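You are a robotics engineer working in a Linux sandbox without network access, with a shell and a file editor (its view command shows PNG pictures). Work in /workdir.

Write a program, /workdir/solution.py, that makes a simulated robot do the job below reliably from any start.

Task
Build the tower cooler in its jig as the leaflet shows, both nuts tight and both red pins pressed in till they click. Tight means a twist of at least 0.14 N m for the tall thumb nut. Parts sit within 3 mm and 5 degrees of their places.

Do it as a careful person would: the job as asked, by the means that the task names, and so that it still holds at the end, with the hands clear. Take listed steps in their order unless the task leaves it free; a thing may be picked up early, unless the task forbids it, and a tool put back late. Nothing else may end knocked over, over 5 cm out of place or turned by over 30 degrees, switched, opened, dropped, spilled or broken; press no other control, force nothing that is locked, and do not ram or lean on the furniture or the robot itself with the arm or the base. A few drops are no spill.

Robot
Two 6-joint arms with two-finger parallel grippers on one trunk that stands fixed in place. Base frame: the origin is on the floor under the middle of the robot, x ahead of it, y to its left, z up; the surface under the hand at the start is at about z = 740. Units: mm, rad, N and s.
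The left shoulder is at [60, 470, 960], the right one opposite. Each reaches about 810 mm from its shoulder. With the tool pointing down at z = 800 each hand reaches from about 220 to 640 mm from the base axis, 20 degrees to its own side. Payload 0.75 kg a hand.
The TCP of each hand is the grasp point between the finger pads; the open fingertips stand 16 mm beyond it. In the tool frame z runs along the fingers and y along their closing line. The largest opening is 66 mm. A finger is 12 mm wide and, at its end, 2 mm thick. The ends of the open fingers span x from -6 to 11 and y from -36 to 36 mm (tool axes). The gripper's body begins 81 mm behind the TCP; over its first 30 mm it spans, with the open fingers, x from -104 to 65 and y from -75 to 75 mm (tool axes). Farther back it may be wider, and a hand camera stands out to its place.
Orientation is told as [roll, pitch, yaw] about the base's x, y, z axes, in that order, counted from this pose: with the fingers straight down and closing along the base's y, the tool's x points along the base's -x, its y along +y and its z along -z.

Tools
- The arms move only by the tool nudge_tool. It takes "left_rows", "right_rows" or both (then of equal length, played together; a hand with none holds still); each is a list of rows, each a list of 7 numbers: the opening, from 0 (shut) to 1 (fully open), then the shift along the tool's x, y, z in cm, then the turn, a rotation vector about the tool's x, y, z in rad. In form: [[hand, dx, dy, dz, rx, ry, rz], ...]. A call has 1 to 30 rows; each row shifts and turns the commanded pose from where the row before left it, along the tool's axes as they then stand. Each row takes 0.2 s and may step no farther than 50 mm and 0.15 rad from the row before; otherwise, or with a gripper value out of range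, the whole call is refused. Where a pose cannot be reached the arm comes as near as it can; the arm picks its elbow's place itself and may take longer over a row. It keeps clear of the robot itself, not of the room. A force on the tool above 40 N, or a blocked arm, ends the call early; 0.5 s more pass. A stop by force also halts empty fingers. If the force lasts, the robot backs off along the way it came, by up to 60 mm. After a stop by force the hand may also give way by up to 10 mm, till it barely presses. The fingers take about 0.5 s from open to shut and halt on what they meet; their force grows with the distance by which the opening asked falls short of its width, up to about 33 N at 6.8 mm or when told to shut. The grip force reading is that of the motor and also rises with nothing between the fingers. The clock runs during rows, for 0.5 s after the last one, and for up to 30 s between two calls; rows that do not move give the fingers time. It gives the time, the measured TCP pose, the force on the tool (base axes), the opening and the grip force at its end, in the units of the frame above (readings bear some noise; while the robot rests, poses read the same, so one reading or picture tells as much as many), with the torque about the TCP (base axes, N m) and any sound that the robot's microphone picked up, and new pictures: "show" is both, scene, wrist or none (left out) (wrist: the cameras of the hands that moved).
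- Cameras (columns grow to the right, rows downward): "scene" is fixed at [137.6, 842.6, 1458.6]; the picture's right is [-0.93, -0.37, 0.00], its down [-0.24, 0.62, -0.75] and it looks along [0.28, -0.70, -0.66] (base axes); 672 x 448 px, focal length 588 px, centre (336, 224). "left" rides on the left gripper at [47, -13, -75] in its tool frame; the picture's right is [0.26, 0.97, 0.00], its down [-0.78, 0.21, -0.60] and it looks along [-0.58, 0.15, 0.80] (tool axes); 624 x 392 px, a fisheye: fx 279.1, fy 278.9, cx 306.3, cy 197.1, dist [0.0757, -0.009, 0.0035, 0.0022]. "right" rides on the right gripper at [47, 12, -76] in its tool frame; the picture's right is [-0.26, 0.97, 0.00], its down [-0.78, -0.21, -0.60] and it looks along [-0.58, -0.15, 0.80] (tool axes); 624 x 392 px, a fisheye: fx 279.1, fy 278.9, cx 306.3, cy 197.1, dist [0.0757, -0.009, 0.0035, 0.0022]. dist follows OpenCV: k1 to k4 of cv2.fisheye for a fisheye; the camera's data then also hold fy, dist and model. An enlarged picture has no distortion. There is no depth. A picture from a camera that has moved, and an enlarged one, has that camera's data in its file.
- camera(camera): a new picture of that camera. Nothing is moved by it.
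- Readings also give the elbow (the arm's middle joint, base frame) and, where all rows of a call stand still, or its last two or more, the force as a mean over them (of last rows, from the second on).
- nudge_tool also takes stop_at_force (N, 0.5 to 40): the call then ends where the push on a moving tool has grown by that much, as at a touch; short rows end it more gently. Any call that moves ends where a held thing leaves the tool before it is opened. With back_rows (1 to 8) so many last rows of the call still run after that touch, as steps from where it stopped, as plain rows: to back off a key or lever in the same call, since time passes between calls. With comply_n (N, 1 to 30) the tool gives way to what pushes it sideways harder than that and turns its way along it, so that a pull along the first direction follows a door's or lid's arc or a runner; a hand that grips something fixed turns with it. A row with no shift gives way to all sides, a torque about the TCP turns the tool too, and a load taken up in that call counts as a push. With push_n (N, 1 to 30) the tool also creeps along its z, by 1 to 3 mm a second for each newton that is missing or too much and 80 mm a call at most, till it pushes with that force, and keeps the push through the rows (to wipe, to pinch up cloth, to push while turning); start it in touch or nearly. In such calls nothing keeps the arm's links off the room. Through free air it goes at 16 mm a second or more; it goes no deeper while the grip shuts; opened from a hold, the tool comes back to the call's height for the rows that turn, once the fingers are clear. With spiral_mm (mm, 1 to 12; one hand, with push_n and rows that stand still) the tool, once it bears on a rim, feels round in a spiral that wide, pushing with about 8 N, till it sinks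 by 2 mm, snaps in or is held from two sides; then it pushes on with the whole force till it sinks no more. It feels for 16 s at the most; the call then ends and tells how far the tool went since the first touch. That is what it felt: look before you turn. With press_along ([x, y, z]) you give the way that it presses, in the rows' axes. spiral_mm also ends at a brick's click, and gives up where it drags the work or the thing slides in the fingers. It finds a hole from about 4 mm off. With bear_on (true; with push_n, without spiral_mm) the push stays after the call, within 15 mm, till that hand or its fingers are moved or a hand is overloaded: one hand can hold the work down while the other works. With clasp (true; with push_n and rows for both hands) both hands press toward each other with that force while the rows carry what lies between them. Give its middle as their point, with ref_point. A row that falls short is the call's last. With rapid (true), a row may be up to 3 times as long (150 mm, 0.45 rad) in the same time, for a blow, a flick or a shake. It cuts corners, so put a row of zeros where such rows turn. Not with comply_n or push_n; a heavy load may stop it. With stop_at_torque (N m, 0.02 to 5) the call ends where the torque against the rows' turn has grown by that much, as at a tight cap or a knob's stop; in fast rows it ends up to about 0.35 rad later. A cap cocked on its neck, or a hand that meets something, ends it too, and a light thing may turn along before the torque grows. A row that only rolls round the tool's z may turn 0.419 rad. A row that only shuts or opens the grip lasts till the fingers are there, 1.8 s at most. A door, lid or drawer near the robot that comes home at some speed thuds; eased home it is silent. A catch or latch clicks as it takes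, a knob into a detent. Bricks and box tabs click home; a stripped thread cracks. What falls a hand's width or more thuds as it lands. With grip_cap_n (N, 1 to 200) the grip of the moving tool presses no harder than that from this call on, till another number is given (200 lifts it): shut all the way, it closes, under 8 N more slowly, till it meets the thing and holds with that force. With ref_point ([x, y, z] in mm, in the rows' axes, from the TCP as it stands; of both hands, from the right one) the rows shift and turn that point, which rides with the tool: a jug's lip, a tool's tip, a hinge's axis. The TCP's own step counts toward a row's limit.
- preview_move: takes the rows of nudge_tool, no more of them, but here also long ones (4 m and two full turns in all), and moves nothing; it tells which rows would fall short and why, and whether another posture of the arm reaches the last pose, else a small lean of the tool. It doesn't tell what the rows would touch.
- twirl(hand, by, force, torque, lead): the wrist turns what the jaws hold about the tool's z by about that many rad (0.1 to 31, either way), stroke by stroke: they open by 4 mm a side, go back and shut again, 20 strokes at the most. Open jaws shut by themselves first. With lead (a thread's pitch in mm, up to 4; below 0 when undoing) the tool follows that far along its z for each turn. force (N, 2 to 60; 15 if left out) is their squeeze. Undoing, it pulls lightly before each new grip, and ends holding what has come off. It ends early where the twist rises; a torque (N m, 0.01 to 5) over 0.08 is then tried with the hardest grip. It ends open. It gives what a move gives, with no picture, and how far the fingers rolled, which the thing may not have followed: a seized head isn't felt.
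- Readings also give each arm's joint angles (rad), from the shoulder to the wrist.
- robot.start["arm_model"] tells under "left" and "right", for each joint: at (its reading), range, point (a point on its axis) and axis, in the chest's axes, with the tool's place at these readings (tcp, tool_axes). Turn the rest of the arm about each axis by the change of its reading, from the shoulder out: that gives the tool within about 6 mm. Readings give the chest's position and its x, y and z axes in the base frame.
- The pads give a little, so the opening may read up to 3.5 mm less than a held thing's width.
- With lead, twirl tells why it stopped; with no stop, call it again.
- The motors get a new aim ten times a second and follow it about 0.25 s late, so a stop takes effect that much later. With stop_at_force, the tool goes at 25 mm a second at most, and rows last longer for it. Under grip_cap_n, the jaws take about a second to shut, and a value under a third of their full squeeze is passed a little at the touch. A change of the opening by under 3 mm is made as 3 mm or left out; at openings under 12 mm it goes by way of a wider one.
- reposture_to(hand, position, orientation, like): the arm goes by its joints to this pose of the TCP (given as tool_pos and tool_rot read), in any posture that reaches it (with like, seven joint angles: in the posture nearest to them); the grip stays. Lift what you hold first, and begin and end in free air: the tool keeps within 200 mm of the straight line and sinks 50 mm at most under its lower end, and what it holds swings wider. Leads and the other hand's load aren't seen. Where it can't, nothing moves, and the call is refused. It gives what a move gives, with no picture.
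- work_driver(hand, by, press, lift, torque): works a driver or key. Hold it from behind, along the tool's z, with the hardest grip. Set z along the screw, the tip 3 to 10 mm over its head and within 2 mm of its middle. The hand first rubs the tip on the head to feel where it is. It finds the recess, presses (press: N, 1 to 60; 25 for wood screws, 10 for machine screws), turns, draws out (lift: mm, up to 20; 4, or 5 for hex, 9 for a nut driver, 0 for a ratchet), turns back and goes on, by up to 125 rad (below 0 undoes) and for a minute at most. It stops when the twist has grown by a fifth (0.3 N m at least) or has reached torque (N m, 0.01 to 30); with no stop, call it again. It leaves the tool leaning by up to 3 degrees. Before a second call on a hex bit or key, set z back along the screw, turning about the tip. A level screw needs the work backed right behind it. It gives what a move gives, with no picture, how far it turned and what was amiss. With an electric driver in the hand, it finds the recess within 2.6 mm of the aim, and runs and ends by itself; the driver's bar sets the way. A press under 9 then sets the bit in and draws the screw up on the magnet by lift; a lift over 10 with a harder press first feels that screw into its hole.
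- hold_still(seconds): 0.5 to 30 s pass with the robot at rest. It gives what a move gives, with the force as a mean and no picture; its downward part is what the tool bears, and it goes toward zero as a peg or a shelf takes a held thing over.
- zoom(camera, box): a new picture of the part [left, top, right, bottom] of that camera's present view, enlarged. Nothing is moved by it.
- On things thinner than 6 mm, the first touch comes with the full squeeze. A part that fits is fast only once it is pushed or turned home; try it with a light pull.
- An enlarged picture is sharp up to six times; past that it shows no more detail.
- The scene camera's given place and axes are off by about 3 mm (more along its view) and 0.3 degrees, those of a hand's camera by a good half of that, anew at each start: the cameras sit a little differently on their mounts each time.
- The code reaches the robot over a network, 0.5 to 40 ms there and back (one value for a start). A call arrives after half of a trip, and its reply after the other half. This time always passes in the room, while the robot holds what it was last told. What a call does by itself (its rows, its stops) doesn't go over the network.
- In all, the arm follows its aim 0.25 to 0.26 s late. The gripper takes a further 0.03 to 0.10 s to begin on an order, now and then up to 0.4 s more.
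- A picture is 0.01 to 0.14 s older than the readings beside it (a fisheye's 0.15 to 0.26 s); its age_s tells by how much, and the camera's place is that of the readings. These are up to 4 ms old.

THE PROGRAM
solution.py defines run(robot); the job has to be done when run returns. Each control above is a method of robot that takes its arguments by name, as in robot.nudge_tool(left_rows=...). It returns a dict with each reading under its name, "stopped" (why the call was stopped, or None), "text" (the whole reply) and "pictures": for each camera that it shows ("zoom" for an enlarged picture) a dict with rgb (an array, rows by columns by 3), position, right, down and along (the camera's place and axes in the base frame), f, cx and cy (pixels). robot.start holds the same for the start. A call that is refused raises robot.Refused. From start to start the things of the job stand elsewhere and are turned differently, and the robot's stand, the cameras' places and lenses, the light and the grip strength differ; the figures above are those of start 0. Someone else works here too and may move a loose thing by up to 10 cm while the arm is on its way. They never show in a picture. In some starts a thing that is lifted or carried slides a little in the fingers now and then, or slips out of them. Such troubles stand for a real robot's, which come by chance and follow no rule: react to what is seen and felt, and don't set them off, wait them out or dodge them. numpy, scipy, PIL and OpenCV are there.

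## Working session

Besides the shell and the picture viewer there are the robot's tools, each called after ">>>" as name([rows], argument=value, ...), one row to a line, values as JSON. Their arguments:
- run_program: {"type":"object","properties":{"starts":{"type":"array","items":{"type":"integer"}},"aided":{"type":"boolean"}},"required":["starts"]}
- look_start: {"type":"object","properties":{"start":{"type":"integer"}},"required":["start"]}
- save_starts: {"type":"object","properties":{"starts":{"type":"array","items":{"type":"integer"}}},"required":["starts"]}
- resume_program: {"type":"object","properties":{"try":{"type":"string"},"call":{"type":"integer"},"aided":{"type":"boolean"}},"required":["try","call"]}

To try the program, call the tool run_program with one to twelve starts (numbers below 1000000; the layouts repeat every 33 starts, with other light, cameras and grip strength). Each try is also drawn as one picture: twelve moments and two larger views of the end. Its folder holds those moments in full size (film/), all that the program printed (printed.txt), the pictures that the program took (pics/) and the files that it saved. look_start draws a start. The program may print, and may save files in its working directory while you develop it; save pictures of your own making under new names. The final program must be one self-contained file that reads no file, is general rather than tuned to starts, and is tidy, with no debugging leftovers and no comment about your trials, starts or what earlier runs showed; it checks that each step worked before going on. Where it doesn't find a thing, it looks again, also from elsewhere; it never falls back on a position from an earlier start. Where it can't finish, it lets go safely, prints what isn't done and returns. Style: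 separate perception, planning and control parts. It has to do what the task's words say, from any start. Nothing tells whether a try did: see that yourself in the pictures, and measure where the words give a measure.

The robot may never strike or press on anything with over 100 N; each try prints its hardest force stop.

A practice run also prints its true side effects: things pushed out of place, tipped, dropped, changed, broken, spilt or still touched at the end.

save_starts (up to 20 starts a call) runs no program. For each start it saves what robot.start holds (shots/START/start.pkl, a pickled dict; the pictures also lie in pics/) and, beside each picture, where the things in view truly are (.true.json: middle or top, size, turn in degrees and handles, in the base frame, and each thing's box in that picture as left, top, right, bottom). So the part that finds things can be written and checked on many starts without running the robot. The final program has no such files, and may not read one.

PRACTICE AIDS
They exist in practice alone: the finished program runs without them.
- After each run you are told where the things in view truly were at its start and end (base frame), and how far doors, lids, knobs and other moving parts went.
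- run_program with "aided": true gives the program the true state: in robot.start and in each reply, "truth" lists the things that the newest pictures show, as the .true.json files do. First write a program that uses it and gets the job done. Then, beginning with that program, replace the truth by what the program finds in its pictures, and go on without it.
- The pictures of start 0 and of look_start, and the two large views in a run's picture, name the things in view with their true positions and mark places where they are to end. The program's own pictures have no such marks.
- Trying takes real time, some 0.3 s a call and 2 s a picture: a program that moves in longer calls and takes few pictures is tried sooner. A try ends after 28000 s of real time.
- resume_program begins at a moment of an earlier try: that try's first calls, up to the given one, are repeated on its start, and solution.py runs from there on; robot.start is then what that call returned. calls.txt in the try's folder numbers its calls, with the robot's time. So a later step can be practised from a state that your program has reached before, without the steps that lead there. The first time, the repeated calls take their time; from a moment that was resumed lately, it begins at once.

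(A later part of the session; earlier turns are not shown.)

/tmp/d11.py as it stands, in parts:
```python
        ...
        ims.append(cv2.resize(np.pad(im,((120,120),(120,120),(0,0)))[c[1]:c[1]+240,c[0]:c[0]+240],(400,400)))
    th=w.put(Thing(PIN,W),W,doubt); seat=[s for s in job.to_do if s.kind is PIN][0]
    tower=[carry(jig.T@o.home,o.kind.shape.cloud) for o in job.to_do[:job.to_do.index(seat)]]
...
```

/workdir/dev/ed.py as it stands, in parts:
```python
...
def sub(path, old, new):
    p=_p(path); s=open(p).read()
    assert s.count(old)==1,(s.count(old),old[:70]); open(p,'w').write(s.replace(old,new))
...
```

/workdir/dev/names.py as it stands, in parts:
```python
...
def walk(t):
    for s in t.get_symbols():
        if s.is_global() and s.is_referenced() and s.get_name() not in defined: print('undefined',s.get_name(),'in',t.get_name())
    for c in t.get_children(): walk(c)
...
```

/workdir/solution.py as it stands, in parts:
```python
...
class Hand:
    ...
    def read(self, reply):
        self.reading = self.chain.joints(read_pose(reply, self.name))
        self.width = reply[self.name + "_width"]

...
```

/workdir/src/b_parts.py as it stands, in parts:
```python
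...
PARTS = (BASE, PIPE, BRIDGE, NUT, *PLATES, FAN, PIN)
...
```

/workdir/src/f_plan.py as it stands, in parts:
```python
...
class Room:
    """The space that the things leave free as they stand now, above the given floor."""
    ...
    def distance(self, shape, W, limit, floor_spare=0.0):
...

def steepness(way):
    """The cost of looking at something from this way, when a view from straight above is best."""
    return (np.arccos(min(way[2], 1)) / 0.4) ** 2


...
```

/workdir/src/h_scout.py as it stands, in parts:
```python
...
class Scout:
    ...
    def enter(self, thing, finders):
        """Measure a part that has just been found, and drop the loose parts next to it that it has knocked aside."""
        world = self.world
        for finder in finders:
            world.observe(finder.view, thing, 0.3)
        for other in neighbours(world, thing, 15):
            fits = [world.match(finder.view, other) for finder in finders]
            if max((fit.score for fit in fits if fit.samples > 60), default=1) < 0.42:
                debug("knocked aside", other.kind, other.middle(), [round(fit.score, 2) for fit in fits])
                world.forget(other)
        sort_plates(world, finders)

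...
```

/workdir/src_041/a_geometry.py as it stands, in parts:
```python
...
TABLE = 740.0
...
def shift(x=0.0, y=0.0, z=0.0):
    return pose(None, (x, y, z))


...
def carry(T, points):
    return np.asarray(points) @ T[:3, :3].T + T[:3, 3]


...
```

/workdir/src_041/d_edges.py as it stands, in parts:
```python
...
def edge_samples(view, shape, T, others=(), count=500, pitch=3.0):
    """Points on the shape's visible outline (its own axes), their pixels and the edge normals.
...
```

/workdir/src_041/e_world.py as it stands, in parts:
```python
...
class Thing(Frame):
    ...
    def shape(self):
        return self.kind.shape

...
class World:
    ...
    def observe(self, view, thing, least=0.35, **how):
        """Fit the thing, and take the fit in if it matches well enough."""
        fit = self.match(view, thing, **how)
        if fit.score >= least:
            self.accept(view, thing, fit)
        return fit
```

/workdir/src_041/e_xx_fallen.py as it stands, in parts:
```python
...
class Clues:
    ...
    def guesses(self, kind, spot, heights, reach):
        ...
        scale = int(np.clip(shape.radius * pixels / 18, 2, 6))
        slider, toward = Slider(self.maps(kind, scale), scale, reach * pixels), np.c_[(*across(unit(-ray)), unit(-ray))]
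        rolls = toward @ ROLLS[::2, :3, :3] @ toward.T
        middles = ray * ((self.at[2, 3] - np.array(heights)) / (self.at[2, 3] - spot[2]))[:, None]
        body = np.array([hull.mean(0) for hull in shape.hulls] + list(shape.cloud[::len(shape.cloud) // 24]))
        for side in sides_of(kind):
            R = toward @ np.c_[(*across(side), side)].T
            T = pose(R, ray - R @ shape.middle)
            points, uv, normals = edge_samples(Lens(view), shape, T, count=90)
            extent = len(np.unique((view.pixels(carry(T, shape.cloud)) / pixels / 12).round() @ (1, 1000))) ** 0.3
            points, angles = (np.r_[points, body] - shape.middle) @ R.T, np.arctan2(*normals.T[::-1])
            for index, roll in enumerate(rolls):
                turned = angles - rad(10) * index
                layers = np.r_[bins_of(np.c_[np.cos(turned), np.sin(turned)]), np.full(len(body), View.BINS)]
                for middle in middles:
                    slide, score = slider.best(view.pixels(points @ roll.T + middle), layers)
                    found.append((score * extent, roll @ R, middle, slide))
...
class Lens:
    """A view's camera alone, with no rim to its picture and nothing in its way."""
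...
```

```bash
cd /workdir; cat > /tmp/e.py <<'E'
from ed import *
sub('h_scout.py','''            world.observe(finder.view, thing, 0.3)
        for other in neighbours''','''            world.observe(finder.view, thing, 0.3)
        thing.T = borne_up(world, thing)
        for other in neighbours''')
sub('f_plan.py','''def steepness(way):''','''def borne_up(world, thing):
    """The pose of a part that lies on a fixture, raised by the little that it seems to have sunk into it."""
    fixtures = Room(world, [other for other in world.things if other.kind in PARTS])
    aloft = carry(thing.T, thing.shape.corners)[:, 2].min() > TABLE + 1.5
    raised = [shift(z=rise) @ thing.T for rise in np.arange(0, 4.1, 0.5) if aloft]
    return next((W for W in raised if fixtures.distance(thing.shape, W, 1) > -0.3), thing.T)


def steepness(way):''')
E
cd dev; PYTHONPATH=. python3 /tmp/e.py; cd ..; sed -i 's/th=w.put(Thing(PIN,W),W,doubt);/th=w.put(Thing(PIN,W),W,doubt); th.T=W=borne_up(w,th); print("  z",th.middle());/' /tmp/d11.py; python3 /tmp/d11.py | tail -12; cat dev/final.py; cat dev/x_run1.py | head -60
```

```text
(0, 1) 1.16 [ 381.21 -102.87  752.47] [-0.91 -0.42  0.04]
  z [ 381.21 -102.87  752.97]
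  shut True ('right', array([285.66, -45.49, 747.05]), np.float64(22.238674829798015), 9.14803471978275)
(1, 2) 1.29 [ 381.84 -103.8   750.87] [-0.88 -0.46  0.11]
  z [ 381.84 -103.8   752.87]
  shut True ('right', array([245.66,  55.49, 747.05]), np.float64(28.87943145656858), 10.077362237942115)
(3, 4) 1.33 [ 382.3  -102.3   750.98] [-0.87 -0.49 -0.02]
  z [ 382.3  -102.3   753.48]
  shut True ('right', array([245.66,  55.49, 747.05]), np.float64(37.04312825979588), 10.504966121125069)
(4, 5) 1.38 [ 380.47 -101.76  750.69] [-0.88 -0.47  0.  ]
  z [ 380.47 -101.76  753.19]
  shut True ('right', array([285.66, -45.49, 747.05]), np.float64(21.693514903760693), 9.08806981196122)
"""final.py [out]: src/*.py without the dev lines -> solution.py"""
import glob, re, sys
text = ''.join(open(f).read() for f in sorted(glob.glob('/workdir/src/*.py')))
lines = [l.replace('_fit = ', '') for l in text.split('\n') if not re.search(r'\bdebug(_view|_arm)?\(|# dev$', l)]
text = '\n'.join(lines)
assert 'debug' not in text and '_fit' not in text.replace('edges_fit', '')
compile(text, 'solution.py', 'exec')
open(sys.argv[1] if len(sys.argv) > 1 else '/workdir/solution.py', 'w').write(text)
print(len(text.splitlines()), 'lines; longest', max(map(len, lines)))
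def run(robot):
    robot=Spy(robot); job,fresh=begin(robot)
    try:
        if fresh:
            job.prepare()
            for h in job.world.hands: debug(h.name,np.degrees(h.offset.value),show(gap(h.given_mount,h.mount.T)))
        while job.to_do:
            checkpoint(job)
            job.advance()
            peek(job,'done',job.tower.jig.T[:3,3]+(0,0,70),110)
        checkpoint(job)
    except Exception as e:
        debug(traceback.format_exc()); print(repr(e), 'at step', 19-len(job.to_do))
    try: job.withdraw()
    except Exception as e: debug(traceback.format_exc()); print(repr(e))
    finish()
```

```bash
cd /workdir; python3 dev/final.py && python3 dev/names.py; grep -n "#" solution.py | grep -v "# =====" | cut -c1-130; grep -n -i "trial\|todo\|layout\|earlier run\|open(\|pickle\|truth\|traceback" solution.py | cut -c1-130; sed -n 1,32p solution.py; python3 -m pyflakes solution.py 2>&1 | head; python3 - <<'E'
import ast,re
src=open('/workdir/solution.py').read(); tree=ast.parse(src)
# unused locals
for f in ast.walk(tree):
    if isinstance(f,ast.FunctionDef):
        st={n.id for n in ast.walk(f) if isinstance(n,ast.Name) and isinstance(n.ctx,ast.Store)}
        ld={n.id for n in ast.walk(f) if isinstance(n,ast.Name) and isinstance(n.ctx,ast.Load)}
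        args={a.arg for a in f.args.args}-{'self'}
        un=(st|args)-ld-{'_'}
        if un: print(f.name,un)
names=[n.name for n in ast.walk(tree) if isinstance(n,(ast.FunctionDef,ast.ClassDef))]
print([n for n in names if len(re.findall(r'\b'+n+r'\b',src))<2])
E
```

```text
3166 lines; longest 120
once: ['__repr__']
attr? ['append', 'min']
20:# Geometry (mm, rad; a pose is a 4 x 4 matrix)
254:# The things of the job: their shapes, where they can be gripped and where they belong
521:# Kinematics of one arm
605:# Perception: fitting shapes to the edges of a picture
778:# Perception: a Kalman filter over the arms' errors and the things' poses
1017:# Perception: finding things whose place is not known
1394:# Perception: finding a part that has fallen, whichever way it lies
1562:# Perception: the tower so far, and the part in the hand
1670:# Planning: room, viewpoints, routes and grips
2149:# Control: moving one arm and taking its pictures
2351:# Control: looking round the table
2561:# Control: taking, moving and seating parts
2848:# Control: turning the nuts and pressing the pins
2986:# The job, step by step
2467:                        for point, area in finder.riddles(kind) if self.is_open(point)]
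2469:    def is_open(self, point):
2506:            if merit < 0.5 or not self.is_open(carry(W, kind.shape.middle)):
"""Builds the tower cooler in its jig, in the leaflet's order.

Perception fits models of the parts to the edges in the hand cameras' pictures, and one Kalman filter keeps the
things' poses together with the errors of the arms' readings. Planning chooses hands, grips, viewpoints and routes
that keep clear of all that is known. Control moves the soft arms by sight and by feel. The job checks each step
before the next one; after a mishap it finds out how things stand and does the step again.
"""

import itertools

import cv2
import numpy as np
from scipy.optimize import linear_sum_assignment
from scipy.spatial import ConvexHull
from scipy.spatial.transform import Rotation

cv2.setNumThreads(1)

# =====================================================================================
# Geometry (mm, rad; a pose is a 4 x 4 matrix)
# =====================================================================================

TABLE = 740.0
UP = np.array([0.0, 0.0, 1.0])
rad = np.radians


def rot_x(a):
    c, s = np.cos(a), np.sin(a)
    return np.array([[1.0, 0, 0], [0, c, -s], [0, s, c]])


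python3.13: No module named pyflakes
sort_plates {'row'}
guesses {'uv'}
['__repr__']
```

```bash
cd /workdir; cat src/j_fasten.py | grep -v "debug" | cut -c1-140; ls runs | sed 's/.*start//' | sort -n | uniq | tr '\n' ' '
```

```text
# =====================================================================================
# Control: turning the nuts and pressing the pins
# =====================================================================================

class Thread:
    """How far a nut still has to go, and the twists (N m) that it has shown.

    The pads of a leaning hand rub on a free nut too, so only what goes beyond that counts."""

    PITCH, BEARING, FREE_RUNNING = 1.0, 0.15, 0.07

    def __init__(self, to_go):
        self.to_go, self.lean, self.running, self.bearing = to_go, 0.0, [], []

    def rubbing(self):
        if len(self.running) < 3:
            return 0.35 * np.sin(self.lean)
        return min(np.median(self.running[-40:]), 0.04 + 0.45 * np.sin(self.lean))

    def is_near(self):
        """Whether a twist is to be believed by now; the more the hand leans, the later it is."""
        return self.to_go < np.interp(self.lean, rad([21, 26]), (3, 1))

    def twist(self):
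        """The twist that two sweeps have shown."""
        return sorted(self.bearing)[-2] if len(self.bearing) > 1 else 0.0

    def is_tight(self):
        """Whether the twist is over the 0.14 N m asked for; at first a good deal more is tried for."""
        return self.twist() >= np.interp(len(self.bearing), (2, 14, 50), (0.22, 0.17, 0.145))

    def is_spent(self):
        """Whether there is nothing to be gained by more sweeps."""
        return self.is_tight() or len(self.bearing) >= 80


def wring(arm, thread, T, span):
    """Turn a nut from T till it is tight or the fingers come off it: by long strokes till it bears,
    then by sweeps of a few degrees, in which the pads do not creep and the twist can be read.

    Its first turn is made with a gentle grip."""
    def has_nut():
        return arm.hand.width > NUT_HEAD - (2.7 if arm.opening else 9)

    def squeeze_and_roll(opening, start, end, **options):
        if not has_nut():
            return 0.0
        cut_short = arm.roll(opening, end, **options)["stopped"] or not has_nut()
        thread.to_go -= thread.PITCH * (0.4 if cut_short else 0.95) * np.cos(thread.lean) * (end - start) / (2 * np.pi)
        return 0.11 if cut_short else (arm.twist() - thread.rubbing()) * (1 + 0.6 * np.sin(thread.lean))

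    wide, thread.lean, doubt, first = NUT_HEAD + 6, lean_of(T), len(thread.bearing[:2]), thread.to_go
    arm.poise(T)
    for dry in range(8):
        arm.roll(wide, (-1) ** dry * min(span / 2, rad(20)))
        if arm.centre(T) < 1.5 and dry > 1:
            break
    while not thread.is_spent() and has_nut() and thread.to_go > min(first, 0) - 3:
        sweeps = len(thread.bearing)
        short = doubt and (span > rad(35) or sweeps % 2)
        start = np.clip(rad((-12, 0, -6)[sweeps % 3]), -span / 2, span / 2 - rad(12)) if short else -span / 2
        arm.roll(wide, start)
        arm.centre(T @ shift(z=1.5 * (sweeps > 12)))
        if short:
            twist = max(squeeze_and_roll(0.0, start + angle, start + angle + rad(4)) for angle in rad([0, 4, 8]))
        else:
            opening = NUT_HEAD - 4.5 if thread.to_go > first - 1 > 3 else 0.0
            limit = thread.BEARING * (1 + bool(doubt)) + thread.rubbing()
            twist = squeeze_and_roll(opening, start, span / 2, stop_at_torque=limit)
        if doubt:
            doubt = 2 if twist > thread.FREE_RUNNING else doubt - 1
            thread.bearing = thread.bearing + [twist] if doubt or thread.to_go < 0.5 else []
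        elif thread.is_near() and (twist > 0.1 or arm.hand.width < NUT_HEAD - 3 or thread.to_go < -1.2):
            doubt = 1
        elif thread.to_go > 1:
            thread.running.append(arm.twist())
    arm.roll(wide, 0.0)


def turn_nut(handler, seat, thread):
    """Set the fingers round the nut, turn it till it feels tight, and take them off again."""
    world, jig, nut = handler.world, handler.jig, handler.tower.parts[seat]
    hand, tools = best_stroke(world, nut, (jig.T @ seat.home)[:3, 3])
    if hand is None:
        raise Stuck("there is no room to turn a nut")
    span = rad(5) * (len(tools) - 1)
    middle, arm = inv(jig.T) @ tools[0] @ pose(rot_z(span / 2)), handler.scout.call(hand)
    arm.opening = NUT_HEAD + 6
    arm.travel(Room(world), arm.chain.joints(jig.T @ middle @ shift(z=-38)))
    for again in range(6):
        if handler.see_closely(arm, nut) < 0.15 and again:
            raise Mishap("the nut does not show on its stud")
        T = jig.T @ shift(*np.clip((nut.T - nut.home)[:2, 3], -1, 1)) @ middle
        for back in (26, 18, 11, 6, 2, 0):
            arm.ease(T @ shift(z=-back), back < 18)
        wring(arm, thread, T, min(span, rad(120)))
        arm.line(T @ shift(z=-38), 60, rest=1)
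        if thread.is_spent():
            return
    raise Mishap("the nut has not become tight")


def nut_height(handler, seat):
    """How high the nut still stands, as seen from the side."""
    for view in handler.views_of(handler.tower.parts[seat], rad(48)):
        height = handler.tower.gauge(view, seat)
        if height is not None:
            handler.tower.settle(seat, max(height, 0))
            return height
    raise Mishap("the nut does not show on its stud")


def screw_down(handler, seat):
    """Tighten the nut that stands on its stud, and see that it is down, or nearly so and comes no lower."""
    nut, height = handler.tower.parts[seat], np.inf
    thread = nut.thread = nut.thread or Thread(seat.travel)
    for _ in range(6):
        turn_nut(handler, seat, thread)
        before, height = height, nut_height(handler, seat)
        if height < (2 if height > before - 0.5 else 1.4):
            state = "tight" if thread.is_tight() else "down, but may not be tight"
            print(f"the nut is {state}, with a twist of {thread.twist():.2f} N m")
            return
        thread.to_go, thread.bearing = height, []
    raise Mishap("the nut has not come down")


def press_home(handler, seat):
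    """Press the pin that stands in its hole till it clicks, and see that it is down."""
    if not any(arm.clicks for arm in handler.scout.arms):
        handler.poke(seat, (8, 14, 20, 25, 29, 33))
    if not any(arm.clicks for arm in handler.scout.arms):
        raise Mishap("the pin has not clicked")
    if not handler.inspect(seat) and handler.tower.height(seat) > 4.5:
        raise Mishap("the pin has not gone down")
    print("the pin has clicked")
0 1 2 3 4 5 6 7 8 9 10 11 12 13 14 15 16 17 18 19 20 21 22 23 24 25 26 27 28 29 35 36 37 38 39 41 42 43 44 49 51 67 68 69 70 71 73 74 75 81 82 83 99 100 102 105 106 107 111 112 113 115 118 133 135 137 138 140 142 145 148 150 151 173 181 206 214 247 280 313 
```

```bash
cd /workdir; grep -n "def sort_plates" -A26 src/e_x_find.py | grep -n "row"; cat > /tmp/e.py <<'E'
from ed import *
sub('e_xx_fallen.py','points, uv, normals = edge_samples(Lens(view), shape, T, count=90)','points, _, normals = edge_samples(Lens(view), shape, T, count=90)')
E
cd dev; PYTHONPATH=. python3 /tmp/e.py; cd ..; grep -n "def sort_plates" -A26 src/e_x_find.py | cut -c1-150
```

```text
10:301-    for thing, row in zip(loose, costs):
15:306-        row += [norm((look - looks[kind]) * (1, 2.5, 2)) ** 2 for kind in kinds]
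292:def sort_plates(world, finders):
293-    """Tell the loose plates apart by their looks in all views so far: in a single one they may glare or be shaded.
294-
295-    A look is made of lightness, warmth and pegs. It takes a clear one to count more of a kind than there should be."""
296-    looks = {COPPER_PACK: (-0.1, 0.4, 0.1), ALUMINIUM_PACK: (0, -0.05, 0.1), COVER: (-1, 0, 0.8)}
297-    loose = [thing for thing in world.things if thing.kind in PLATES and thing.parent is None]
298-    kinds = [kind for kind in PLATES for _ in range(kind.count - sum(thing not in loose for thing in world.all(kind)))]
299-    costs = np.tile([0.0] * len(kinds) + [0.7] * 3 * len(loose), (len(loose), 1))
300-    kinds += PLATES * len(loose)
301-    for thing, row in zip(loose, costs):
302-        for finder in finders:
303-            finder.note_look(thing)
304-        light, warmth = np.transpose(thing.tints or [looks[thing.kind][:2]])
305-        look = np.r_[np.clip(light, -1, 0).mean(), min(np.percentile(warmth, 75), 0.4), np.mean(thing.pegs or 0.45)]
306-        row += [norm((look - looks[kind]) * (1, 2.5, 2)) ** 2 for kind in kinds]
307-        debug("look", thing.kind, look, np.array(thing.pegs))
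308-    for thing, index in zip(loose, linear_sum_assignment(costs)[1]):
309-        if thing.kind is not kinds[index]: debug("plate", thing.T[:2, 3].round(), thing.kind, "->", kinds[index], np.round(np.array(thing.tints, f
310-        thing.kind = kinds[index]
311-
312-
313-def add_pipes_in_rack(world, finders):
314-    """Add the missing pipes that a view shows in the rack's free slots."""
315-    for rack, x, finder in itertools.product(world.all(RACK), RACK_PLACES, finders):
316-        taken = [pipe.where()[:3, 3] for pipe in world.all(PIPE)]
317-        if len(taken) < PIPE.count and all(norm(place - carry(rack.T, (x, 0, 4))) > 15 for place in taken):
318-            pipe = world.put(Thing(PIPE, pose()), shift(x, 0, 4), PIPE_IN_SLOT, rack)
```

```bash
cd /workdir; python3 dev/final.py && python3 dev/names.py; rm -f resume.txt; python3 - <<'E'
import symtable,builtins,runpy
src=open('/workdir/solution.py').read(); g=runpy.run_path('/workdir/solution.py')
def walk(t):
    for s in t.get_symbols():
        if s.is_global() and s.is_referenced() and s.get_name() not in g and not hasattr(builtins,s.get_name()): print('undefined',t.get_name(),s.get_name())
    for c in t.get_children(): walk(c)
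walk(symtable.symtable(src,'s','exec')); print('ok')
E
cp solution.py /tmp/final_042.py; cp -r src src_042; df -h /workdir | tail -1
```

```text
3166 lines; longest 120
once: ['__repr__']
attr? ['append', 'min']
undefined top a
undefined top y
undefined top g
undefined top z
undefined top side
ok
/dev/vda        252G   22G   60G  27% /
```

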